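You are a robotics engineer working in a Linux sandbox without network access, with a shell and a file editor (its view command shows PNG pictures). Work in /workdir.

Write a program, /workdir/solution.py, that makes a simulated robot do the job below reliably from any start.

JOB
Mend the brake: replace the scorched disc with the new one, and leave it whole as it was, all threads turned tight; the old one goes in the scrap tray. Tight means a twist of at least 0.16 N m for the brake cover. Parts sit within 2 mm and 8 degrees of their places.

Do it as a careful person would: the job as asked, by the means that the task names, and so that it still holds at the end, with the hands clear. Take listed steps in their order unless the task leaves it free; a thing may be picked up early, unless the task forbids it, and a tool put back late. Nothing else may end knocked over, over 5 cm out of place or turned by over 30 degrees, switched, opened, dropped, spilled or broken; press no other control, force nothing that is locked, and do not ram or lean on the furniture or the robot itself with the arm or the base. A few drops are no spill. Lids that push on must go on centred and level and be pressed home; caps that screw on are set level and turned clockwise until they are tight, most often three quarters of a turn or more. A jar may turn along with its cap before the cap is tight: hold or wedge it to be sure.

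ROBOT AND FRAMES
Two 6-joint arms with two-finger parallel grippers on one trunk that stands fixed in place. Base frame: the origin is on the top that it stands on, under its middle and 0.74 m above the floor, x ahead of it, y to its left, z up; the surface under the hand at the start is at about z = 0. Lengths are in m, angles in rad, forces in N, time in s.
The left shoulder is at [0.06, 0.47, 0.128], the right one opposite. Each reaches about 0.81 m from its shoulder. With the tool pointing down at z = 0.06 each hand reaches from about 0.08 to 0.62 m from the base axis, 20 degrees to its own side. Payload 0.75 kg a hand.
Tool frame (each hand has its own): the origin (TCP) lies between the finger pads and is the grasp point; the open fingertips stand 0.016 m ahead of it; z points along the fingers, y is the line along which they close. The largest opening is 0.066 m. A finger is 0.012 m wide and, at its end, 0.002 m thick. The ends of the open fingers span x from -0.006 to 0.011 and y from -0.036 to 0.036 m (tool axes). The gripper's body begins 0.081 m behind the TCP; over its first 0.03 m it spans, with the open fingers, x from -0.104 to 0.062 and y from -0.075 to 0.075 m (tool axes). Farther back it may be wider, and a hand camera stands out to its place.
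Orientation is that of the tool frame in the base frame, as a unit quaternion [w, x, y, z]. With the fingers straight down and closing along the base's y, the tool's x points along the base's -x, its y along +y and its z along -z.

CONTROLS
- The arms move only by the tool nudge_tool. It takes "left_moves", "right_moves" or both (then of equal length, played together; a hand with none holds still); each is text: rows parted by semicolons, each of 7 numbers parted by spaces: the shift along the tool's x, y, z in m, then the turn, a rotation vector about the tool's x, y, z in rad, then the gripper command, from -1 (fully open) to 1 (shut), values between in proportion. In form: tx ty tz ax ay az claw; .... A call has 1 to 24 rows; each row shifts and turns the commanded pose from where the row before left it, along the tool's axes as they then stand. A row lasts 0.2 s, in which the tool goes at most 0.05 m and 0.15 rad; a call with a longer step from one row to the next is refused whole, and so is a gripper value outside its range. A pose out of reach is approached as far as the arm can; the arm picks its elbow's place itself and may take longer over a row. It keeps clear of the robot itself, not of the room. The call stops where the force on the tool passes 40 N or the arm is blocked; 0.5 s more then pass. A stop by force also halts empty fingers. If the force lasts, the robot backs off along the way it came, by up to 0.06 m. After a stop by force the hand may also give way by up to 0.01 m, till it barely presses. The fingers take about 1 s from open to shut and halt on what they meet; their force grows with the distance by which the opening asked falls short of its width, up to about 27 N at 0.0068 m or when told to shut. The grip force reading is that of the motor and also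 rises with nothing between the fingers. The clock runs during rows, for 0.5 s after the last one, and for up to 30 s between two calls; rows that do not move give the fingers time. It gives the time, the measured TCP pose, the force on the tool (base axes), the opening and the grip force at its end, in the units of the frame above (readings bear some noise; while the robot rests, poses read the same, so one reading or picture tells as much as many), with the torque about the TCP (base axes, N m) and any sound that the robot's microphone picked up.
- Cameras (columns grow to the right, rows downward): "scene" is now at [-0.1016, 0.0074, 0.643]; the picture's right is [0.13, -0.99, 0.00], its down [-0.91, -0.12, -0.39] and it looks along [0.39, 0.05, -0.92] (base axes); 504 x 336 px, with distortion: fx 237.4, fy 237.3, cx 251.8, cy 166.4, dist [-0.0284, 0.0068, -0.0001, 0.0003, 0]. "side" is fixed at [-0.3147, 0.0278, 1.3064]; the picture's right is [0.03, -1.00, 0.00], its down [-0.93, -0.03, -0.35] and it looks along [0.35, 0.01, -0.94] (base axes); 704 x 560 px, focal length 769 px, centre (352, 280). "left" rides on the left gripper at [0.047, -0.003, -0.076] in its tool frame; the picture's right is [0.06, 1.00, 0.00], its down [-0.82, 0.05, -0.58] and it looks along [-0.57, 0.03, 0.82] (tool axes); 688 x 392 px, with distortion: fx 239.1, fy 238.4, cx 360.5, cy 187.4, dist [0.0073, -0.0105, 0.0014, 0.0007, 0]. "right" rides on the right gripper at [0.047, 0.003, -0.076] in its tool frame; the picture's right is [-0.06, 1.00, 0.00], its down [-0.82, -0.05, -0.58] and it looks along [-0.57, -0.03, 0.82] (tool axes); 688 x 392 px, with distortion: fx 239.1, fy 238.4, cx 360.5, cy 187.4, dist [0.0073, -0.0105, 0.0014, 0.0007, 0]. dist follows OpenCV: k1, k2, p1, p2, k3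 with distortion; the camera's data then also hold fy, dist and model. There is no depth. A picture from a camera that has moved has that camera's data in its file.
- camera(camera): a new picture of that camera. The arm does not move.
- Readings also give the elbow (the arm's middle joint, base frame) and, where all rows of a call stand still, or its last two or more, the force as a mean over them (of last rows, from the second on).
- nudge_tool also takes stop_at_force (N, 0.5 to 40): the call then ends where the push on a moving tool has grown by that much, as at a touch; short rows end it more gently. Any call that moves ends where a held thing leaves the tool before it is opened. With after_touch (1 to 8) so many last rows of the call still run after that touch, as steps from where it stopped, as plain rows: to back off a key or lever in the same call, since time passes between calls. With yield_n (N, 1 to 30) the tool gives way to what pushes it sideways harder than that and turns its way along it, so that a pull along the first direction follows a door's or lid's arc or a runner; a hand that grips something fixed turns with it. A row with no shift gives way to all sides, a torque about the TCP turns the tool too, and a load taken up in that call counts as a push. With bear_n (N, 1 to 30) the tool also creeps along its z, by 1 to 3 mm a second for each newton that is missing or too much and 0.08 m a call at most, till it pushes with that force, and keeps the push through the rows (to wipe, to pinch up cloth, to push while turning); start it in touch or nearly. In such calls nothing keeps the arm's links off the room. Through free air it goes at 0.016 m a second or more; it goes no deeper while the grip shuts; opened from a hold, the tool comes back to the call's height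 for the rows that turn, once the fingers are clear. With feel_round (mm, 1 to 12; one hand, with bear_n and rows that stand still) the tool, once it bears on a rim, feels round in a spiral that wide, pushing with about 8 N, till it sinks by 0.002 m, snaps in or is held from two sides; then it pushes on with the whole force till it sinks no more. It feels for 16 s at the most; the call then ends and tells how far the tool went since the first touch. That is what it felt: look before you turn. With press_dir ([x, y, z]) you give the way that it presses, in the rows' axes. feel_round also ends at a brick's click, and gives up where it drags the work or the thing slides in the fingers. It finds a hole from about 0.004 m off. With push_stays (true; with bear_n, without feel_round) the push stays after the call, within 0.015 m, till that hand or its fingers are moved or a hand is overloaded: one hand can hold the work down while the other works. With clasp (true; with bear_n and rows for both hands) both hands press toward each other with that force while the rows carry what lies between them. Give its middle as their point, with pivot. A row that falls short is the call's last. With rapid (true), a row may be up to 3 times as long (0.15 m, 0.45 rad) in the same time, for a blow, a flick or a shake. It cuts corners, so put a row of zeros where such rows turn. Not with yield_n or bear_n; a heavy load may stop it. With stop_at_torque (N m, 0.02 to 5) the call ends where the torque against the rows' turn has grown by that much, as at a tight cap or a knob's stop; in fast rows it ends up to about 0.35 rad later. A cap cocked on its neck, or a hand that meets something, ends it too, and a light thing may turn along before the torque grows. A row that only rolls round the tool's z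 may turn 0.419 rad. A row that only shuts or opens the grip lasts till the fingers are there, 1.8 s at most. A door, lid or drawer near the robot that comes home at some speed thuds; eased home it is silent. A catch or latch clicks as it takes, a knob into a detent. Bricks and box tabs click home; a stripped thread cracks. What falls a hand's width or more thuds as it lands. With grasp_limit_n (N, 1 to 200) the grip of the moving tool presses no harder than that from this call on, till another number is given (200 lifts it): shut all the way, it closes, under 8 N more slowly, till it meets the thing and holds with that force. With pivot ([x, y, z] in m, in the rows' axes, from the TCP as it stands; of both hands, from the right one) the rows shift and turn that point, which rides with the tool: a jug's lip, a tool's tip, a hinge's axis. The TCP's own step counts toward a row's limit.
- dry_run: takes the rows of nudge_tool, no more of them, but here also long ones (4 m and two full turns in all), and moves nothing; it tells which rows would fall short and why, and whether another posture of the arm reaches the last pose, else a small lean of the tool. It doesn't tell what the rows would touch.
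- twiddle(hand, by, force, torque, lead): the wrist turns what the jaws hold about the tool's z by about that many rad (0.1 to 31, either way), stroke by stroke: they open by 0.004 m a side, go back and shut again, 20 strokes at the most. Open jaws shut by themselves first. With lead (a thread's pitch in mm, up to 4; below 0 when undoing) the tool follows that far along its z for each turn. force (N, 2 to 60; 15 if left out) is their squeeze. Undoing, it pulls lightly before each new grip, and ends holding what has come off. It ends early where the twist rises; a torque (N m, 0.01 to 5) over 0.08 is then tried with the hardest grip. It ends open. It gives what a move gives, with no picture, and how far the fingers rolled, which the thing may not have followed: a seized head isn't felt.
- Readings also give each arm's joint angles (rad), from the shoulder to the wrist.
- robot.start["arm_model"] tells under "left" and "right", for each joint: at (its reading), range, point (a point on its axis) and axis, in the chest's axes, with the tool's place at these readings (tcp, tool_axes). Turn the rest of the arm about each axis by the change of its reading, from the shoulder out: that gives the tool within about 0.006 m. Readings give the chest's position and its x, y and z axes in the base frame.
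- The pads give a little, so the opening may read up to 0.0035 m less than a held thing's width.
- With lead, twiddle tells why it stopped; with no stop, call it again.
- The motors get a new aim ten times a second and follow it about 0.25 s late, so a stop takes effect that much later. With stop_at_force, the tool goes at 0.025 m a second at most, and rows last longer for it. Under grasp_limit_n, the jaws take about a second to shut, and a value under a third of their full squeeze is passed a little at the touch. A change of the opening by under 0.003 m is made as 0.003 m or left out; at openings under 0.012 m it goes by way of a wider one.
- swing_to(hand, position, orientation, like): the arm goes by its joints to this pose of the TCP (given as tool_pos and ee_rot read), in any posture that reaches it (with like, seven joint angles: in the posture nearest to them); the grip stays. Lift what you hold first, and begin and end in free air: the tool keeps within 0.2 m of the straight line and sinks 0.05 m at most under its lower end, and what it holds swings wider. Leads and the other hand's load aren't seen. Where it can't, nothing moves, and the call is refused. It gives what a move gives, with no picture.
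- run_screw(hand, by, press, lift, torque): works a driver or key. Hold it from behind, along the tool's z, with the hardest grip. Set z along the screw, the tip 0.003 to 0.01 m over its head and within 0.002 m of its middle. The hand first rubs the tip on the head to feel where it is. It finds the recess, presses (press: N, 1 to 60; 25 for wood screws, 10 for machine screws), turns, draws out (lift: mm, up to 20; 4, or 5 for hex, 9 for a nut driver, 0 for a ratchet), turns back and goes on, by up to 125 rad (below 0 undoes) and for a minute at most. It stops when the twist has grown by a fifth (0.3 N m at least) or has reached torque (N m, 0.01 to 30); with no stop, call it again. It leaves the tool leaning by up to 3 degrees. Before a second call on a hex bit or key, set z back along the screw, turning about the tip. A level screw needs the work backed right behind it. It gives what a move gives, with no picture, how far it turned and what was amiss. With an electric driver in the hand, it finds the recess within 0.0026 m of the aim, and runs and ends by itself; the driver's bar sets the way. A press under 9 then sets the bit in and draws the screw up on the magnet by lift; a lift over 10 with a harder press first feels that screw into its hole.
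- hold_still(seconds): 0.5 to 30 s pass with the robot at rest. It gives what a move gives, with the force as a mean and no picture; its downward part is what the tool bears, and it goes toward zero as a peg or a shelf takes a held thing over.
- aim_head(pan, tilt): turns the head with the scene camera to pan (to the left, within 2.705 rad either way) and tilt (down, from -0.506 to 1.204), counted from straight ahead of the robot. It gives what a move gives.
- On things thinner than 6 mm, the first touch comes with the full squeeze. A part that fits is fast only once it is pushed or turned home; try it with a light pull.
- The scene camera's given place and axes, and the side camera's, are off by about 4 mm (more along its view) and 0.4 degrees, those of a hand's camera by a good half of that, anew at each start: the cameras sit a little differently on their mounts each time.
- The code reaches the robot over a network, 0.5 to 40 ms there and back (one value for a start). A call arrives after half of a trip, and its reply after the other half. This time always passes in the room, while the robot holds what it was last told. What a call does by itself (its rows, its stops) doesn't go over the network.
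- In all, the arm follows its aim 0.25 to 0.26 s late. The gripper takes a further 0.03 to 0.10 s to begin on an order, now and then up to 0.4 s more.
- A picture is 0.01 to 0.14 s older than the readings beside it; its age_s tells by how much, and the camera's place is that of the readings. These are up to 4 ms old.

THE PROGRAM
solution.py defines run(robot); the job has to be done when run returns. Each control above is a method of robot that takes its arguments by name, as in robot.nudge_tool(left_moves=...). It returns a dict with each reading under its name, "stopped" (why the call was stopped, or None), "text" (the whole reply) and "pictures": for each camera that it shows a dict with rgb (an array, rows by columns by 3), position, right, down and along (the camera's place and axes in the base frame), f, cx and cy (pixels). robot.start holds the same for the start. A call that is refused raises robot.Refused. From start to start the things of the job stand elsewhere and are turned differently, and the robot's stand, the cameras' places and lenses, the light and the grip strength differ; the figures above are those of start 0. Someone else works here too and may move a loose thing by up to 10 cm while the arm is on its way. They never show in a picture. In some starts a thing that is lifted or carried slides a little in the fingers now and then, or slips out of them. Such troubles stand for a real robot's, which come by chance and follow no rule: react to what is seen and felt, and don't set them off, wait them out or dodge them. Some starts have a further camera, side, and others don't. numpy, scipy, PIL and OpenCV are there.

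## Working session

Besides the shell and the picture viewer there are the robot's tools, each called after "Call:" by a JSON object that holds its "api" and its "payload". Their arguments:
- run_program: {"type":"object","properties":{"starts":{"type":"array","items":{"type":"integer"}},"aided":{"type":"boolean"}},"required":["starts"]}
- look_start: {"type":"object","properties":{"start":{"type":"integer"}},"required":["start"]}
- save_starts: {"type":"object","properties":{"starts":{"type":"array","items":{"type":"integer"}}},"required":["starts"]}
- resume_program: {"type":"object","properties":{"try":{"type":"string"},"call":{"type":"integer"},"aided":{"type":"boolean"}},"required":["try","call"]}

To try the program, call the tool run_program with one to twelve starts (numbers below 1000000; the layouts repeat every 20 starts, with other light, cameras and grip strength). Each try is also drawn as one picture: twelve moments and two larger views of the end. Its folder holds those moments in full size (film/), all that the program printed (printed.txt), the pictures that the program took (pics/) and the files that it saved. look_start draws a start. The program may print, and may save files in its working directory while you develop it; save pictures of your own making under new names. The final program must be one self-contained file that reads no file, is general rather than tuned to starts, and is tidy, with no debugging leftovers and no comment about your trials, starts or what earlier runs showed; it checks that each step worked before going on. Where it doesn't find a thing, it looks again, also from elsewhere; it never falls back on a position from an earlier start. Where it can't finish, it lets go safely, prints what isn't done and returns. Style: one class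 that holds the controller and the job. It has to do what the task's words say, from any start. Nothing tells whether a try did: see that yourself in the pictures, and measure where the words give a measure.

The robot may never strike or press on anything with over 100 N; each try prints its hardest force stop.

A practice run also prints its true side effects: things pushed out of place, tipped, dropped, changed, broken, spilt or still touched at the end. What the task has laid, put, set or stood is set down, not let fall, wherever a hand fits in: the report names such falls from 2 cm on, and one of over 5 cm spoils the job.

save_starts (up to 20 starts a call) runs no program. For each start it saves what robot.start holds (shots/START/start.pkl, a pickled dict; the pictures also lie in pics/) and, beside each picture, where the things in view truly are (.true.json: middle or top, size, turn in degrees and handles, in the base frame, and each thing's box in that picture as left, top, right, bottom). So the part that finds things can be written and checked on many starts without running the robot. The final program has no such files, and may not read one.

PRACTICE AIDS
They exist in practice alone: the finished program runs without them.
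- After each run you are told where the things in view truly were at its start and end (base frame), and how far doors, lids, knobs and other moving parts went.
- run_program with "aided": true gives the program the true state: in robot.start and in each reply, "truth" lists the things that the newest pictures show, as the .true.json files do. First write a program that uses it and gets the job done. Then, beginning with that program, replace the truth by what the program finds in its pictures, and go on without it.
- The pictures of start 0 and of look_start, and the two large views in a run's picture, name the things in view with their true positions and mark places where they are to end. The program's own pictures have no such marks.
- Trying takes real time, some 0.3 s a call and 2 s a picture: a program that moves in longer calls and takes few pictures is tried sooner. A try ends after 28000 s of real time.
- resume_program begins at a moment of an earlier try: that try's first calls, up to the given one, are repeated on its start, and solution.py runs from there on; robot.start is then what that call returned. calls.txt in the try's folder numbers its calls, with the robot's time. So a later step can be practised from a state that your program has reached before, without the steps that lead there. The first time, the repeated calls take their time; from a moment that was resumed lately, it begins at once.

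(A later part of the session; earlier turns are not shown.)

Call:
{"api": "run_program", "payload": {"starts": [312,313,314,315,316,317,318,319,320,321,322,323]}}

```text
start 312: the program ran to its end; ended at 630 s after 431 calls; force stops 0; side effects: none; picture: runs/034_start312/film.png
truly, at the start (base frame, m): disc middle [0.132, 0.186, 0.011], turned -137.0 degrees; brake cover middle [0.155, 0.07, 0.086], turned -90.0 degrees; brake tray top [0.123, -0.126, 0.004], turned -106.0 degrees; brake leaflet middle [0.404, 0.147, 0.133], turned -84.0 degrees
truly, at the end (base frame, m): disc middle [0.155, 0.07, 0.072], turned 88.0 degrees; brake cover middle [0.155, 0.07, 0.086], turned 69.0 degrees; scorched disc middle [0.119, -0.141, 0.015], turned -24.0 degrees; brake tray top [0.119, -0.14, 0.004], turned -104.0 degrees; scrap tray middle [0.119, -0.14, 0.014], turned -104.0 degrees; brake leaflet middle [0.404, 0.147, 0.133], turned -84.0 degrees
Setback: the scorched disc left the fingers
Setback: the new disc left the fingers
Setback: the magnet left the fingers
The brake is mended.

start 313: the program ran to its end; ended at 437 s after 356 calls; force stops 0; side effects: none; picture: runs/034_start313/film.png
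truly, at the start (base frame, m): disc middle [0.143, 0.278, 0.011], turned 13.0 degrees; brake cover middle [0.155, 0.07, 0.086], turned -90.0 degrees; brake tray top [0.142, -0.149, 0.004], turned -72.0 degrees; brake leaflet middle [0.334, -0.06, 0.133], turned -93.0 degrees
truly, at the end (base frame, m): disc middle [0.155, 0.07, 0.072], turned 90.0 degrees; brake cover middle [0.155, 0.07, 0.086], turned 67.0 degrees; scorched disc middle [0.142, -0.149, 0.015], turned -73.0 degrees; brake tray top [0.142, -0.149, 0.004], turned -72.0 degrees; scrap tray middle [0.142, -0.149, 0.014], turned -72.0 degrees; brake leaflet middle [0.334, -0.06, 0.133], turned -93.0 degrees
The brake is mended.

start 314: the program ran to its end; ended at 450 s after 360 calls; force stops 0; side effects: none; picture: runs/034_start314/film.png
truly, at the start (base frame, m): disc middle [0.055, 0.13, 0.011], turned 29.0 degrees; brake cover middle [0.255, 0.02, 0.086], turned -90.0 degrees; brake tray top [0.258, -0.173, 0.004], turned -101.0 degrees; scrap tray middle [0.258, -0.173, 0.014], turned -101.0 degrees; brake leaflet middle [0.454, 0.02, 0.133], turned -91.0 degrees
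truly, at the end (base frame, m): disc middle [0.255, 0.02, 0.072], turned 0.0 degrees; brake cover middle [0.255, 0.02, 0.086], turned 43.0 degrees; scorched disc middle [0.259, -0.174, 0.015], turned -101.0 degrees; brake tray top [0.258, -0.172, 0.004], turned -101.0 degrees; scrap tray middle [0.258, -0.172, 0.014], turned -101.0 degrees; brake leaflet middle [0.454, 0.02, 0.133], turned -91.0 degrees
The brake is mended.

start 315: the program ran to its end; ended at 449 s after 352 calls; force stops 0; side effects: none; picture: runs/034_start315/film.png
truly, at the start (base frame, m): disc middle [0.208, 0.104, 0.011], turned 47.0 degrees; brake cover middle [0.155, -0.08, 0.086], turned -90.0 degrees; brake tray top [0.08, -0.239, 0.004], turned -104.0 degrees; brake leaflet middle [0.416, -0.189, 0.133], turned -94.0 degrees; scrap tray middle [0.08, -0.239, 0.014], turned -104.0 degrees
truly, at the end (base frame, m): disc middle [0.155, -0.08, 0.072], turned 91.0 degrees; brake cover middle [0.155, -0.08, 0.086], turned -99.0 degrees; scorched disc middle [0.078, -0.239, 0.015], turned -101.0 degrees; brake tray top [0.08, -0.237, 0.004], turned -104.0 degrees; scrap tray middle [0.08, -0.237, 0.014], turned -104.0 degrees; brake leaflet middle [0.416, -0.189, 0.133], turned -94.0 degrees
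The brake is mended.

start 316: the program ran to its end; ended at 468 s after 371 calls; force stops 0; side effects: none; picture: runs/034_start316/film.png
truly, at the start (base frame, m): disc middle [0.098, 0.108, 0.011], turned -1.0 degrees; brake cover middle [0.155, -0.03, 0.086], turned -90.0 degrees; brake tray top [0.116, -0.238, 0.004], turned -103.0 degrees; scrap tray middle [0.116, -0.238, 0.014], turned -103.0 degrees; brake leaflet middle [0.357, 0.079, 0.133], turned -95.0 degrees
truly, at the end (base frame, m): disc middle [0.155, -0.03, 0.072], turned 0.0 degrees; brake cover middle [0.155, -0.03, 0.086], turned -84.0 degrees; scorched disc middle [0.116, -0.236, 0.015], turned -101.0 degrees; brake tray top [0.116, -0.238, 0.004], turned -103.0 degrees; scrap tray middle [0.116, -0.238, 0.014], turned -103.0 degrees; brake leaflet middle [0.357, 0.079, 0.133], turned -95.0 degrees
The brake is mended.

start 317: the program ran to its end; ended at 413 s after 336 calls; force stops 0; side effects: none; picture: runs/034_start317/film.png
truly, at the start (base frame, m): disc middle [0.176, 0.256, 0.011], turned 15.0 degrees; brake cover middle [0.155, 0.07, 0.086], turned -90.0 degrees; brake tray top [0.147, -0.135, 0.004], turned -117.0 degrees; brake leaflet middle [0.391, -0.007, 0.133], turned -88.0 degrees
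truly, at the end (base frame, m): disc middle [0.155, 0.07, 0.072], turned 0.0 degrees; brake cover middle [0.155, 0.07, 0.086], turned 67.0 degrees; scorched disc middle [0.147, -0.135, 0.015], turned -119.0 degrees; brake tray top [0.147, -0.135, 0.004], turned -117.0 degrees; scrap tray middle [0.147, -0.135, 0.014], turned -117.0 degrees; brake leaflet middle [0.391, -0.007, 0.133], turned -88.0 degrees
The brake is mended.

start 318: the program ran to its end; ended at 405 s after 322 calls; force stops 0; side effects: none; picture: runs/034_start318/film.png
truly, at the start (base frame, m): disc middle [0.218, 0.202, 0.011], turned 42.0 degrees; brake cover middle [0.205, 0.02, 0.086], turned -90.0 degrees; brake tray top [0.288, -0.233, 0.004], turned -92.0 degrees; brake leaflet middle [0.426, 0.088, 0.133], turned -86.0 degrees; scrap tray middle [0.288, -0.233, 0.014], turned -92.0 degrees
truly, at the end (base frame, m): disc middle [0.205, 0.02, 0.072], turned 90.0 degrees; brake cover middle [0.205, 0.02, 0.086], turned 52.0 degrees; scorched disc middle [0.288, -0.232, 0.015], turned -89.0 degrees; brake tray top [0.288, -0.233, 0.004], turned -92.0 degrees; scrap tray middle [0.288, -0.233, 0.014], turned -92.0 degrees; brake leaflet middle [0.426, 0.088, 0.133], turned -86.0 degrees
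The brake is mended.

start 319: the program ran to its end; ended at 470 s after 372 calls; force stops 0; side effects: none; picture: runs/034_start319/film.png
truly, at the start (base frame, m): disc middle [0.16, 0.22, 0.011], turned 170.0 degrees; brake cover middle [0.205, 0.02, 0.086], turned -90.0 degrees; brake tray top [0.063, -0.174, 0.004], turned -99.0 degrees; brake leaflet middle [0.43, 0.123, 0.133], turned -77.0 degrees; scrap tray middle [0.063, -0.174, 0.014], turned -99.0 degrees
truly, at the end (base frame, m): disc middle [0.205, 0.02, 0.072], turned 89.0 degrees; brake cover middle [0.205, 0.02, 0.086], turned 51.0 degrees; scorched disc middle [0.062, -0.171, 0.015], turned -102.0 degrees; brake tray top [0.063, -0.173, 0.004], turned -99.0 degrees; scrap tray middle [0.063, -0.173, 0.014], turned -99.0 degrees; brake leaflet middle [0.43, 0.123, 0.133], turned -77.0 degrees
Setback: the new disc isn't where it was
The brake is mended.

start 320: the program ran to its end; ended at 551 s after 423 calls; force stops 0; side effects: none; picture: runs/034_start320/film.png
truly, at the start (base frame, m): disc middle [0.059, 0.17, 0.011], turned 77.0 degrees; brake cover middle [0.205, 0.07, 0.086], turned -90.0 degrees; brake tray top [0.136, -0.147, 0.004], turned -106.0 degrees; brake leaflet middle [0.486, 0.053, 0.133], turned -101.0 degrees; scrap tray middle [0.136, -0.147, 0.014], turned -106.0 degrees
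truly, at the end (base frame, m): disc middle [0.205, 0.07, 0.072], turned -180.0 degrees; brake cover middle [0.205, 0.07, 0.086], turned 51.0 degrees; scorched disc middle [0.136, -0.148, 0.015], turned -100.0 degrees; brake tray top [0.136, -0.147, 0.004], turned -105.0 degrees; scrap tray middle [0.136, -0.147, 0.014], turned -105.0 degrees; brake leaflet middle [0.486, 0.053, 0.133], turned -101.0 degrees
Setback: the new disc left the fingers
The brake is mended.

start 321: the program ran to its end; ended at 484 s after 385 calls; force stops 0; side effects: none; picture: runs/034_start321/film.png
truly, at the start (base frame, m): disc middle [0.293, 0.144, 0.011], turned 61.0 degrees; brake cover middle [0.255, 0.02, 0.086], turned -90.0 degrees; brake tray top [0.158, -0.181, 0.004], turned -115.0 degrees; brake leaflet middle [0.518, 0.121, 0.133], turned -84.0 degrees; scrap tray middle [0.158, -0.181, 0.014], turned -115.0 degrees
truly, at the end (base frame, m): disc middle [0.255, 0.02, 0.072], turned 90.0 degrees; brake cover middle [0.255, 0.02, 0.086], turned 47.0 degrees; scorched disc middle [0.157, -0.18, 0.015], turned -108.0 degrees; brake tray top [0.158, -0.18, 0.004], turned -115.0 degrees; scrap tray middle [0.158, -0.18, 0.014], turned -115.0 degrees; brake leaflet middle [0.518, 0.121, 0.133], turned -84.0 degrees
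Setback: the magnet isn't where it was
The brake is mended.

start 322: the program ran to its end; ended at 466 s after 380 calls; force stops 0; side effects: none; picture: runs/034_start322/film.png
truly, at the start (base frame, m): disc middle [0.146, 0.113, 0.011], turned -116.0 degrees; brake cover middle [0.255, 0.02, 0.086], turned -90.0 degrees; brake tray top [0.17, -0.147, 0.004], turned -91.0 degrees; brake leaflet middle [0.43, 0.125, 0.133], turned -83.0 degrees; scrap tray middle [0.17, -0.147, 0.014], turned -91.0 degrees
truly, at the end (base frame, m): disc middle [0.255, 0.02, 0.072], turned -90.0 degrees; brake cover middle [0.255, 0.02, 0.086], turned 42.0 degrees; scorched disc middle [0.168, -0.149, 0.015], turned -89.0 degrees; brake tray top [0.17, -0.147, 0.004], turned -91.0 degrees; scrap tray middle [0.17, -0.147, 0.014], turned -91.0 degrees; brake leaflet middle [0.43, 0.125, 0.133], turned -83.0 degrees
The brake is mended.

start 323: the program ran to its end; ended at 468 s after 388 calls; force stops 0; side effects: none; picture: runs/034_start323/film.png
truly, at the start (base frame, m): disc middle [0.262, 0.269, 0.011], turned -150.0 degrees; brake cover middle [0.205, 0.07, 0.086], turned -90.0 degrees; brake tray top [0.162, -0.138, 0.004], turned -76.0 degrees; brake leaflet middle [0.468, 0.037, 0.133], turned -96.0 degrees; scrap tray middle [0.162, -0.138, 0.014], turned -76.0 degrees
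truly, at the end (base frame, m): disc middle [0.205, 0.07, 0.072], turned -177.0 degrees; brake cover middle [0.205, 0.07, 0.086], turned 40.0 degrees; scorched disc middle [0.162, -0.136, 0.015], turned -74.0 degrees; brake tray top [0.162, -0.137, 0.004], turned -76.0 degrees; scrap tray middle [0.162, -0.137, 0.014], turned -76.0 degrees; brake leaflet middle [0.468, 0.037, 0.133], turned -96.0 degrees
The brake is mended.
```

View /workdir/runs/034_start312/film.png

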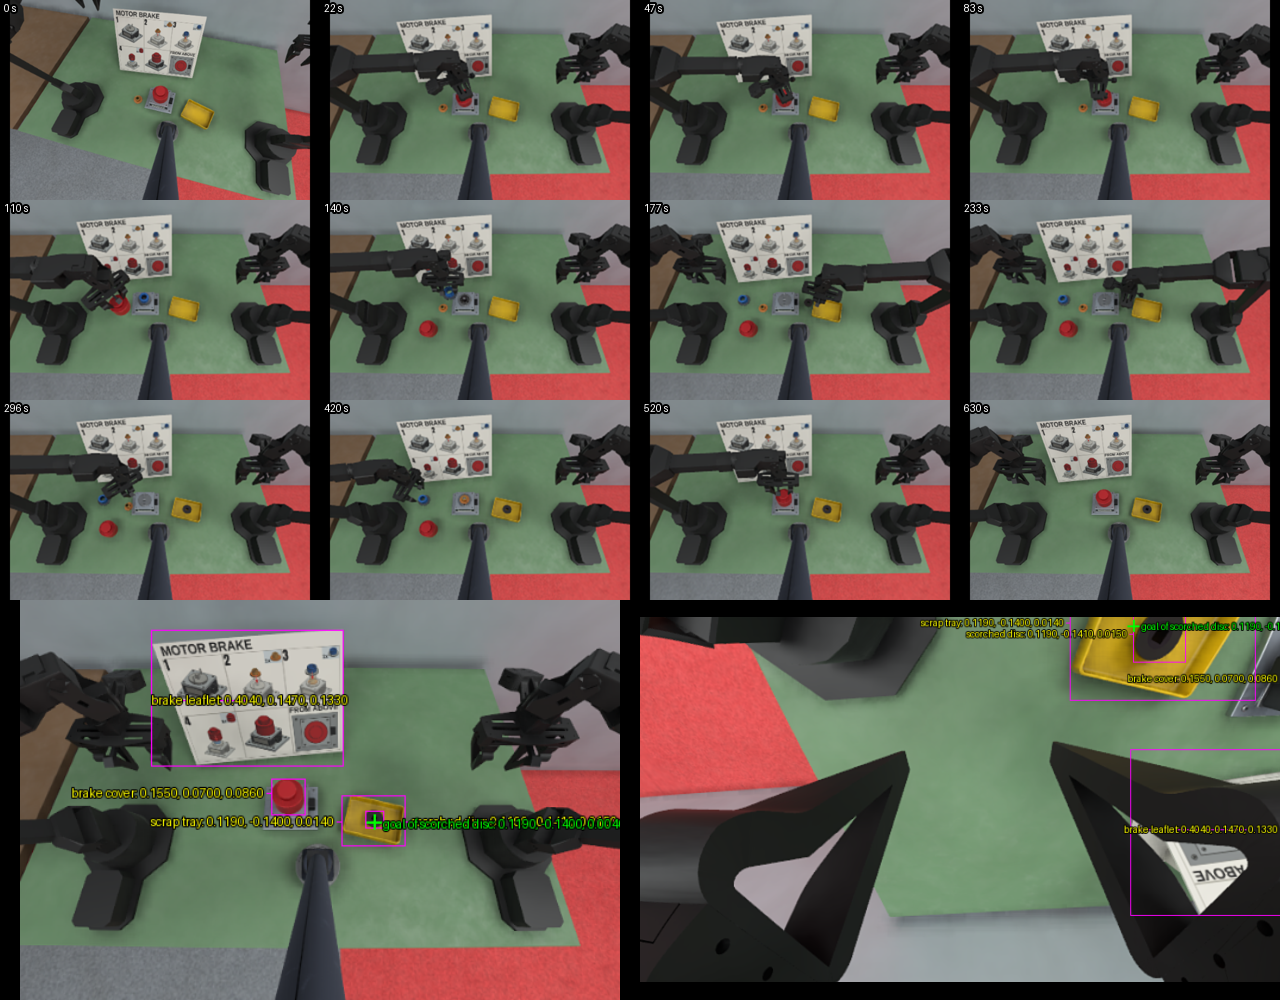

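View /workdir/runs/034_start320/film.png

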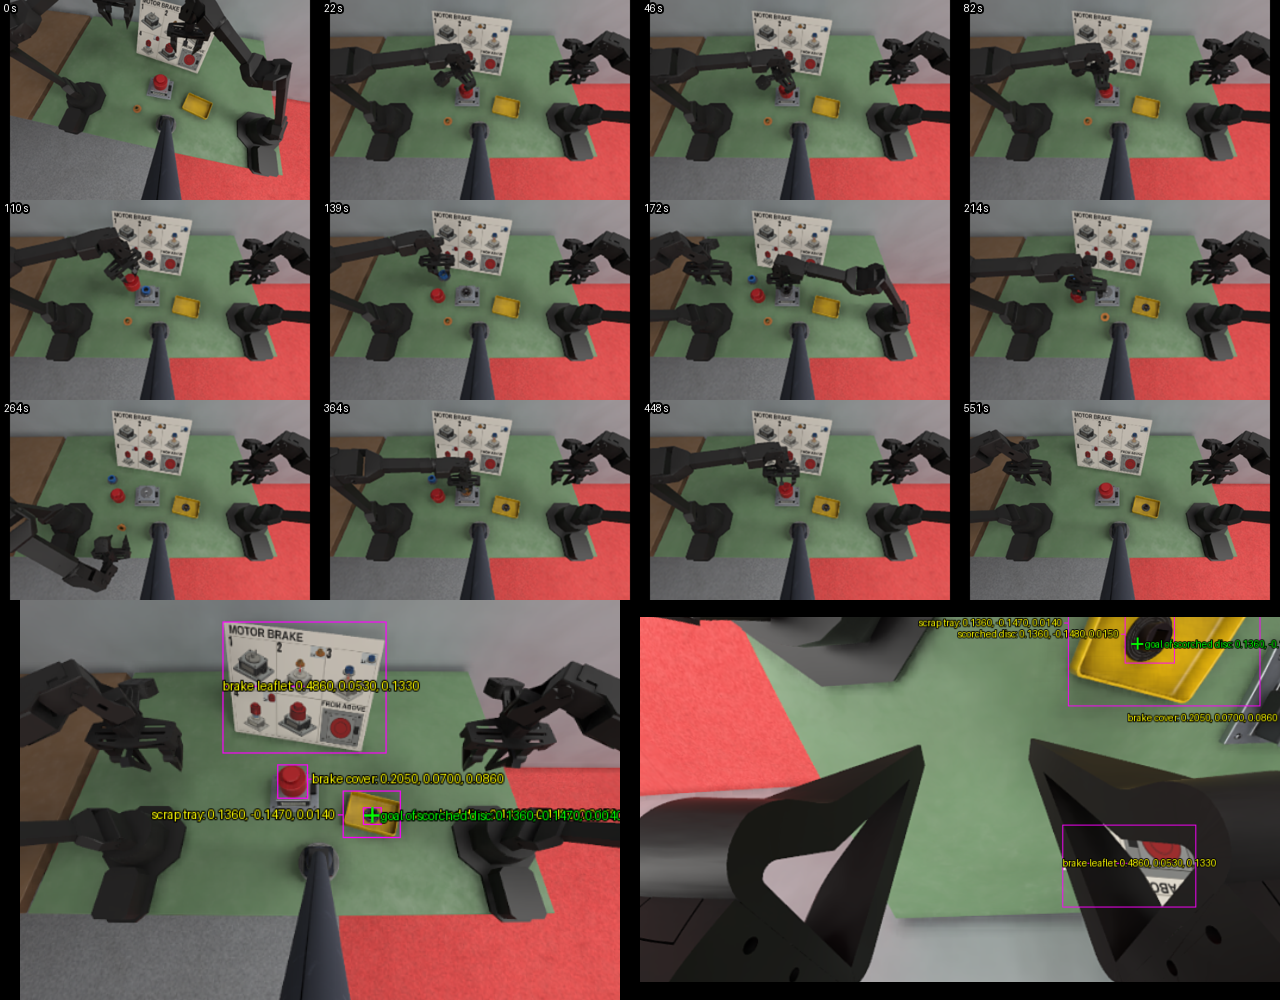

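```bash
cd /workdir; cp solution.py dev/fallback_034.py; rm -rf dev/src_034; cp -r src dev/src_034; ls runs/034_start312; head -c 1500 runs/034_start312/calls.txt; echo; tail -n 25 runs/034_start312/calls.txt | cut -c1-260; cat dev/ev.sh
```

```text
calls.txt
film
film.png
pics
printed.txt
solution.py
1 2.5 s nudge_tool
2 2.5 s camera
3 5.2 s nudge_tool
4 5.2 s camera
5 6.5 s aim_head
6 6.5 s camera
7 11.5 s nudge_tool
8 15.7 s nudge_tool
9 19.9 s nudge_tool
10 19.9 s camera
11 22.5 s nudge_tool
12 22.5 s camera
13 24.5 s nudge_tool
14 26.2 s nudge_tool
15 27.1 s nudge_tool
16 30.7 s nudge_tool
17 31.6 s nudge_tool
18 32.6 s nudge_tool
19 33.5 s nudge_tool
20 34.5 s nudge_tool
21 35.8 s nudge_tool
22 36.8 s nudge_tool
23 40.4 s nudge_tool
24 41.2 s nudge_tool
25 42.6 s nudge_tool
26 43.7 s nudge_tool
27 43.8 s camera
28 45.3 s nudge_tool
29 45.3 s camera
30 47.3 s nudge_tool
31 48.9 s nudge_tool
32 49.9 s nudge_tool
33 53.4 s nudge_tool
34 54.4 s nudge_tool
35 55.3 s nudge_tool
36 56.3 s nudge_tool
37 57.2 s nudge_tool
38 58.6 s nudge_tool
39 59.5 s nudge_tool
40 63.1 s nudge_tool
41 63.8 s nudge_tool
42 65.2 s nudge_tool
43 66.4 s nudge_tool
44 66.4 s camera
45 67.9 s nudge_tool
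46 68.0 s camera
47 69.9 s nudge_tool
48 70.8 s nudge_tool
49 72.0 s nudge_tool
50 73.7 s nudge_tool
51 74.6 s nudge_tool
52 78.2 s nudge_tool
53 79.1 s nudge_tool
54 80.0 s nudge_tool
55 81.0 s nudge_tool
56 82.0 s nudge_tool
57 83.3 s nudge_tool
58 84.2 s nudge_tool
59 87.8 s nudge_tool
60 88.5 s nudge_tool
61 89.7 s nudge_tool
62 90.7 s nudge_tool
63 90.7 s camera
64 92.6 s nudge_tool
65 92.7 s camera
66 94.6 s nudge_tool
67 95.6 s nudge_tool
68 97.2 s nudge_tool
69 98.2 s nudge_tool
70 101.8 s nudge_tool
71 102.7 s nudge_tool
72 103.7 s nudge_tool
73 104.8 s nudge_tool
74 105.8 s nudge_tool
75
407 600.8 s nudge_tool
408 604.3 s nudge_tool
409 605.1 s nudge_tool
410 606.3 s nudge_tool
411 607.2 s nudge_tool
412 607.2 s camera
413 609.1 s nudge_tool
414 609.1 s camera
415 611.1 s nudge_tool
416 612.8 s nudge_tool
417 613.7 s nudge_tool
418 616.9 s nudge_tool
419 617.6 s nudge_tool
420 618.4 s nudge_tool
421 619.1 s nudge_tool
422 619.9 s nudge_tool
423 620.6 s nudge_tool
424 621.4 s nudge_tool
425 622.3 s nudge_tool
426 623.2 s nudge_tool
427 624.6 s nudge_tool
428 625.5 s nudge_tool
429 625.6 s camera
430 628.6 s nudge_tool
431 629.5 s nudge_tool
#!/bin/bash
# ev.sh run [from] [to] : events
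awk -v a=${2:-0} -v b=${3:-9999} '$1+0>=a && $1+0<=b' /workdir/runs/$1/log.txt | grep "!!\|fallen\|plan \|parking\|== seek\|== scan\|== park\|== put_on\|== scrap\|== lift_off\|== close_on\|sight_scrap" | sed 's/   */ /g; s/\[ /[/g; s/ \]/]/g; s/ t=[0-9]*//' | cut -c1-${4:-130}
```

```bash
cd /workdir; ls runs/034_start313/film runs/034_start313/pics | head -40; ls runs/034_start313/pics | wc -l; cat runs/034_start313/printed.txt; cat dev/mont.py
```

```text
runs/034_start313/film:
00_0s.png
01_20s.png
02_43s.png
03_68s.png
04_90s.png
05_114s.png
06_145s.png
07_183s.png
08_229s.png
09_284s.png
10_353s.png
11_437s.png

runs/034_start313/pics:
000_left.json
000_left.png
000_right.json
000_right.png
000_scene.json
000_scene.png
000_side.json
000_side.png
002_left.json
002_left.png
004_right.json
004_right.png
007_scene.json
007_scene.png
013_left.json
013_left.png
015_left.json
015_left.png
037_left.json
037_left.png
039_left.json
039_left.png
060_left.json
060_left.png
065_left.json
126
The brake is mended.
import sys, pickle, cv2, numpy as np, glob
# usage: mont.py out cols scale x0,y0,x1,y1 files...
def load(f):
    if f.endswith('.pkl'): return pickle.load(open(f,'rb'))['pic']['rgb'][:,:,::-1].copy()
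    return cv2.imread(f)
out,cols,sc,box=sys.argv[1],int(sys.argv[2]),float(sys.argv[3]),sys.argv[4]
ims=[]
for f in sys.argv[5:]:
    i=load(f)
    if box!='-':
        x0,y0,x1,y1=map(int,box.split(',')); i=i[y0:y1,x0:x1]
    i=cv2.resize(i,None,fx=sc,fy=sc,interpolation=cv2.INTER_CUBIC if sc>1 else cv2.INTER_AREA)
    cv2.putText(i,f.split('/')[-1][:-4],(3,14),0,0.5,(0,255,255),1); ims.append(i)
H=max(i.shape[0] for i in ims); W=max(i.shape[1] for i in ims)
ims=[cv2.copyMakeBorder(i,0,H-i.shape[0],0,W-i.shape[1],cv2.BORDER_CONSTANT) for i in ims]
while len(ims)%cols: ims.append(np.zeros_like(ims[0]))
cv2.imwrite(out,np.vstack([np.hstack(ims[r:r+cols]) for r in range(0,len(ims),cols)]))
```

```bash
cd /workdir; cat > dev/t_end.py <<'E'
import sys, glob, cv2, numpy as np
run=sys.argv[1]; tiles=[]
for d in sorted(glob.glob(f'runs/{run}_start*')):
    fs=sorted(f for f in glob.glob(d+'/pics/*.png') if 'left' in f or 'right' in f)
    mag=None
    for f in fs[::-1]:
        i=cv2.imread(f).astype(float); c=i[40:260,250:470]; b,g,r=c[...,0],c[...,1],c[...,2]
        blue=((b>1.7*r)&(b>1.25*g)&(b>50)).sum(); red=((r>1.9*g)&(r>1.7*b)&(r>45)).sum()
        if blue>1200 and red<300: mag=f; break
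    row=[]
    for f in (mag,fs[-1]):
        i=cv2.imread(f)[20:300,220:500].copy(); i=cv2.resize(i,(250,250),interpolation=cv2.INTER_AREA)
        cv2.putText(i,d[-3:]+' '+f.split('/')[-1][:-4],(3,14),0,0.5,(0,255,255),1); row.append(i)
    tiles.append(np.hstack(row))
cv2.imwrite('v/end.png',np.vstack([np.hstack(tiles[r:r+3]) for r in range(0,len(tiles),3)]))
E
python3 dev/t_end.py 034
python3 - <<'E'
import glob,cv2,numpy as np
t=[]
for d in sorted(glob.glob('/workdir/runs/034_start*')):
    f=sorted(glob.glob(d+'/film/*.png'))[-1]; i=cv2.imread(f); i=cv2.resize(i,(420,280),interpolation=cv2.INTER_AREA)
    cv2.putText(i,d[-3:],(3,16),0,0.6,(0,255,255),2); t.append(i)
cv2.imwrite('/workdir/v/end2.png',np.vstack([np.hstack(t[r:r+3]) for r in range(0,12,3)]))
E
```

```text
(no output)
```

View /workdir/v/end.png

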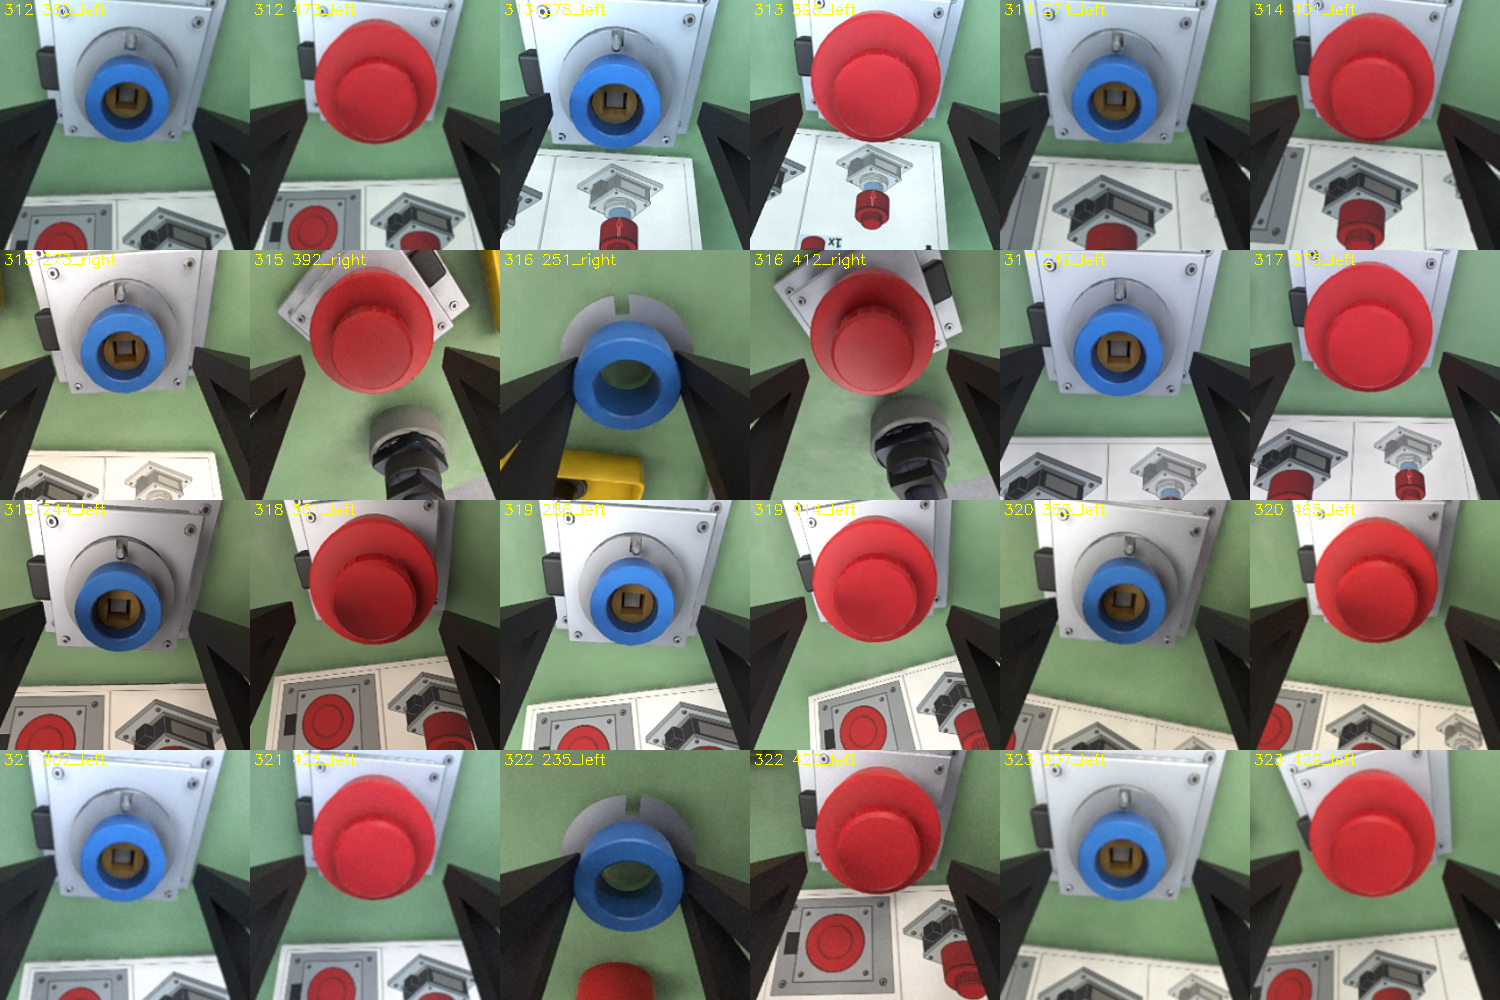

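View /workdir/v/end2.png

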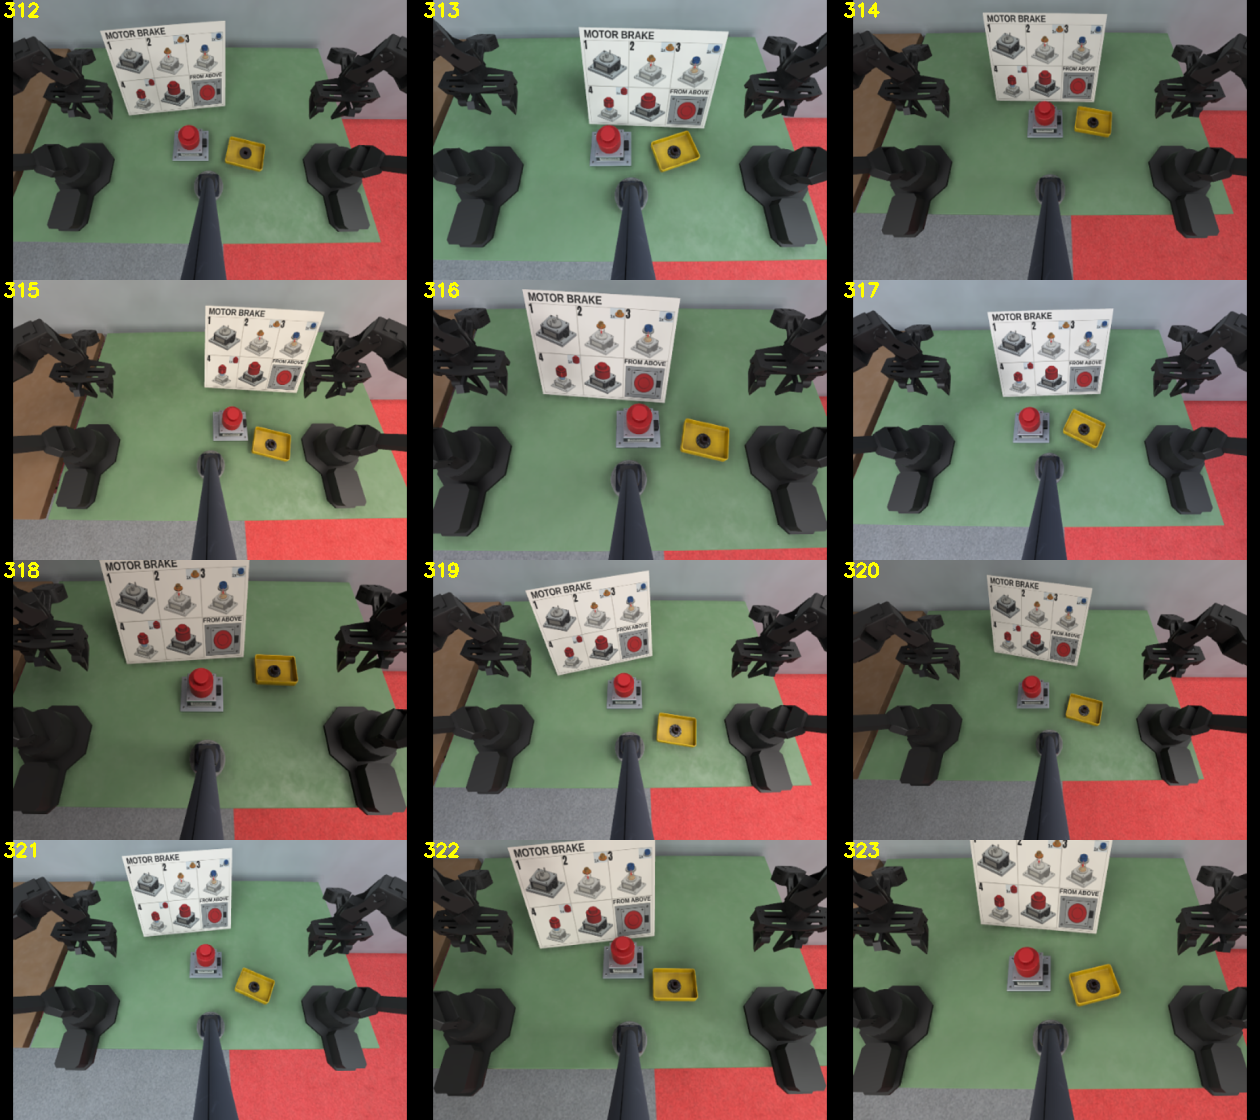

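```bash
cd /workdir; a=$(ls runs/034_start316/pics/*.png | awk -F/ '{n=substr($NF,1,3)+0} n>251 && n<310' | head -8); b=$(ls runs/034_start322/pics/*.png | awk -F/ '{n=substr($NF,1,3)+0} n>235 && n<310'| head -8); python3 dev/mont.py v/m.png 8 0.65 220,20,500,300 $a $b; grep -n "#" solution.py; grep -nE "open\(|pickle|truth|import " solution.py; awk 'length>120' solution.py | wc -l; cmp solution.py runs/034_start312/solution.py && echo same
```

```text
351:# The things of the job
541:# Kinematics
635:    # Readings
666:    # Motion
824:    # Sight
1090:    # Handling
1392:    # Finding lost parts
1456:    # The job
6:from types import SimpleNamespace
7:import cv2
8:import numpy as np
9:from scipy.spatial.transform import Rotation
0
same
```

View /workdir/v/m.png

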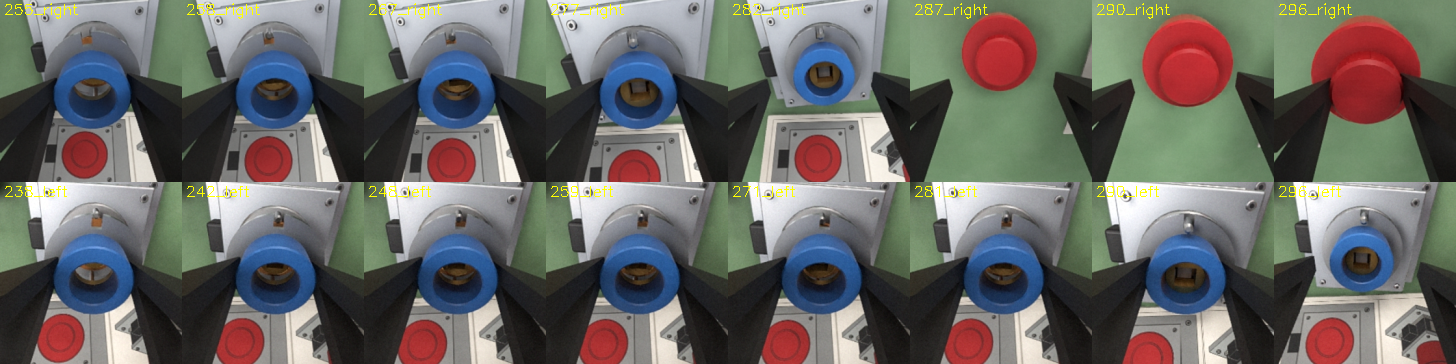

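Call:
{"api": "run_program", "payload": {"starts": [324,325,326,327,328,329,330,331]}}

```text
start 324: the program ran to its end; ended at 597 s after 392 calls; force stops 0; side effects: none; picture: runs/035_start324/film.png
truly, at the start (base frame, m): disc middle [0.199, 0.181, 0.011], turned 51.0 degrees; brake cover middle [0.205, -0.03, 0.086], turned -90.0 degrees; brake tray top [0.097, -0.163, 0.004], turned -112.0 degrees; brake leaflet middle [0.422, -0.032, 0.133], turned -91.0 degrees; scrap tray middle [0.097, -0.163, 0.014], turned -112.0 degrees
truly, at the end (base frame, m): disc middle [0.205, -0.03, 0.072], turned 1.0 degrees; brake magnet middle [0.204, -0.03, 0.079], turned -90.0 degrees; brake cover middle [0.205, -0.03, 0.086], turned -83.0 degrees; scorched disc middle [0.091, -0.168, 0.015], turned -77.0 degrees; brake tray top [0.093, -0.17, 0.004], turned -112.0 degrees; scrap tray middle [0.093, -0.17, 0.014], turned -112.0 degrees; brake leaflet middle [0.422, -0.032, 0.133], turned -91.0 degrees
Setback: the scorched disc left the fingers
Setback: the scorched disc isn't where it was
The brake is mended.

start 325: the program ran to its end; ended at 426 s after 338 calls; force stops 0; side effects: none; picture: runs/035_start325/film.png
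truly, at the start (base frame, m): disc middle [0.155, 0.197, 0.011], turned -177.0 degrees; brake cover middle [0.155, -0.03, 0.086], turned -90.0 degrees; brake tray top [0.201, -0.293, 0.004], turned -89.0 degrees; brake leaflet middle [0.428, 0.029, 0.133], turned -103.0 degrees; scrap tray middle [0.201, -0.293, 0.014], turned -89.0 degrees
truly, at the end (base frame, m): disc middle [0.155, -0.03, 0.072], turned -180.0 degrees; brake magnet middle [0.154, -0.03, 0.079], turned -90.0 degrees; brake cover middle [0.155, -0.03, 0.086], turned -100.0 degrees; scorched disc middle [0.198, -0.293, 0.015], turned -91.0 degrees; brake tray top [0.202, -0.293, 0.004], turned -89.0 degrees; scrap tray middle [0.202, -0.293, 0.014], turned -89.0 degrees; brake leaflet middle [0.428, 0.029, 0.133], turned -103.0 degrees
The brake is mended.

start 326: the program ran to its end; ended at 433 s after 347 calls; force stops 0; side effects: none; picture: runs/035_start326/film.png
truly, at the start (base frame, m): disc middle [0.221, 0.19, 0.011], turned 70.0 degrees; brake cover middle [0.155, 0.02, 0.086], turned -90.0 degrees; brake tray top [0.175, -0.238, 0.004], turned -95.0 degrees; brake leaflet middle [0.398, -0.015, 0.133], turned -84.0 degrees; scrap tray middle [0.175, -0.238, 0.014], turned -95.0 degrees
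truly, at the end (base frame, m): disc middle [0.155, 0.02, 0.072], turned -90.0 degrees; brake cover middle [0.155, 0.02, 0.086], turned 52.0 degrees; scorched disc middle [0.175, -0.235, 0.015], turned -86.0 degrees; brake tray top [0.177, -0.237, 0.004], turned -95.0 degrees; scrap tray middle [0.177, -0.237, 0.014], turned -95.0 degrees; brake leaflet middle [0.398, -0.015, 0.133], turned -84.0 degrees
The brake is mended.

start 327: the program ran to its end; ended at 449 s after 369 calls; force stops 0; side effects: none; picture: runs/035_start327/film.png
truly, at the start (base frame, m): disc middle [0.098, 0.172, 0.011], turned -104.0 degrees; brake cover middle [0.205, 0.07, 0.086], turned -90.0 degrees; brake tray top [0.126, -0.131, 0.004], turned -59.0 degrees; brake leaflet middle [0.461, 0.024, 0.133], turned -87.0 degrees; scrap tray middle [0.126, -0.131, 0.014], turned -59.0 degrees
truly, at the end (base frame, m): disc middle [0.205, 0.07, 0.072], turned -90.0 degrees; brake cover middle [0.205, 0.07, 0.086], turned 52.0 degrees; scorched disc middle [0.124, -0.133, 0.015], turned -59.0 degrees; brake tray top [0.126, -0.131, 0.004], turned -59.0 degrees; scrap tray middle [0.126, -0.131, 0.014], turned -59.0 degrees; brake leaflet middle [0.461, 0.024, 0.133], turned -87.0 degrees
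Setback: the cover left the fingers
The brake is mended.

start 328: the program ran to its end; ended at 431 s after 350 calls; force stops 0; side effects: none; picture: runs/035_start328/film.png
truly, at the start (base frame, m): disc middle [0.176, 0.234, 0.011], turned -4.0 degrees; brake cover middle [0.155, 0.02, 0.086], turned -90.0 degrees; brake tray top [0.084, -0.242, 0.004], turned -57.0 degrees; brake leaflet middle [0.377, 0.027, 0.133], turned -75.0 degrees; scrap tray middle [0.084, -0.242, 0.014], turned -57.0 degrees
truly, at the end (base frame, m): disc middle [0.155, 0.02, 0.072], turned 90.0 degrees; brake cover middle [0.155, 0.02, 0.086], turned 65.0 degrees; scorched disc middle [0.085, -0.249, 0.015], turned -61.0 degrees; brake tray top [0.084, -0.242, 0.004], turned -57.0 degrees; scrap tray middle [0.084, -0.242, 0.014], turned -57.0 degrees; brake leaflet middle [0.377, 0.027, 0.133], turned -75.0 degrees
The brake is mended.

start 329: the program ran to its end; ended at 452 s after 368 calls; force stops 0; side effects: none; picture: runs/035_start329/film.png
truly, at the start (base frame, m): disc middle [0.058, 0.1, 0.011], turned 77.0 degrees; brake cover middle [0.255, 0.02, 0.086], turned -90.0 degrees; brake tray top [0.178, -0.182, 0.004], turned -108.0 degrees; brake leaflet middle [0.521, 0.043, 0.133], turned -91.0 degrees; scrap tray middle [0.178, -0.182, 0.014], turned -108.0 degrees
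truly, at the end (base frame, m): disc middle [0.255, 0.02, 0.072], turned 0.0 degrees; brake cover middle [0.255, 0.02, 0.086], turned 58.0 degrees; scorched disc middle [0.178, -0.179, 0.015], turned -110.0 degrees; brake tray top [0.178, -0.182, 0.004], turned -108.0 degrees; scrap tray middle [0.178, -0.182, 0.014], turned -108.0 degrees
The brake is mended.

start 330: the program ran to its end; ended at 422 s after 344 calls; force stops 0; side effects: none; picture: runs/035_start330/film.png
truly, at the start (base frame, m): disc middle [0.096, 0.128, 0.011], turned 81.0 degrees; brake cover middle [0.155, -0.03, 0.086], turned -90.0 degrees; brake tray top [0.037, -0.155, 0.004], turned -64.0 degrees; brake leaflet middle [0.418, -0.041, 0.133], turned -102.0 degrees; scrap tray middle [0.037, -0.155, 0.014], turned -64.0 degrees
truly, at the end (base frame, m): disc middle [0.155, -0.03, 0.072], turned 90.0 degrees; brake cover middle [0.155, -0.03, 0.086], turned -84.0 degrees; scorched disc middle [0.038, -0.161, 0.015], turned -70.0 degrees; brake tray top [0.037, -0.155, 0.004], turned -64.0 degrees; scrap tray middle [0.037, -0.155, 0.014], turned -64.0 degrees; brake leaflet middle [0.418, -0.041, 0.133], turned -102.0 degrees
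The brake is mended.

start 331: the program ran to its end; ended at 457 s after 366 calls; force stops 0; side effects: none; picture: runs/035_start331/film.png
truly, at the start (base frame, m): disc middle [0.198, 0.188, 0.011], turned 125.0 degrees; brake cover middle [0.255, 0.02, 0.086], turned -90.0 degrees; brake tray top [0.145, -0.199, 0.004], turned -56.0 degrees; brake leaflet middle [0.497, 0.004, 0.133], turned -87.0 degrees; scrap tray middle [0.145, -0.199, 0.014], turned -56.0 degrees
truly, at the end (base frame, m): disc middle [0.255, 0.02, 0.072], turned 90.0 degrees; brake cover middle [0.255, 0.02, 0.086], turned 50.0 degrees; scorched disc middle [0.144, -0.199, 0.015], turned -61.0 degrees; brake tray top [0.145, -0.199, 0.004], turned -56.0 degrees; scrap tray middle [0.145, -0.199, 0.014], turned -56.0 degrees
The brake is mended.
```

```bash
cd /workdir; python3 - <<'E'
import glob,cv2,numpy as np
t=[];m=[]
for d in sorted(glob.glob('/workdir/runs/035_start*')):
    f=sorted(glob.glob(d+'/film/*.png'))[-1]; i=cv2.imread(f); i=cv2.resize(i,(372,248),interpolation=cv2.INTER_AREA)
    cv2.putText(i,d[-3:],(3,16),0,0.6,(0,255,255),2); t.append(i)
    fs=sorted(f for f in glob.glob(d+'/pics/*.png') if 'left' in f or 'right' in f)
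    for f in fs[::-1]:
        c=cv2.imread(f).astype(float)[100:190,320:400]; b,g,r=c[...,0],c[...,1],c[...,2]
        if ((b>1.7*r)&(b>1.25*g)&(b>50)).sum()>900: break
    row=[]
    for f in (f,fs[-1]):
        i=cv2.resize(cv2.imread(f)[20:300,220:500],(186,186),interpolation=cv2.INTER_AREA)
        cv2.putText(i,d[-3:]+' '+f.split('/')[-1][:-4],(3,14),0,0.5,(0,255,255),1); row.append(i)
    m.append(np.hstack(row))
cv2.imwrite('/workdir/v/end2.png',np.vstack([np.hstack(x[r:r+4]) for r in (0,4) for x in (t,m)]))
E
cmp solution.py runs/035_start324/solution.py && echo same
```

```text
same
```

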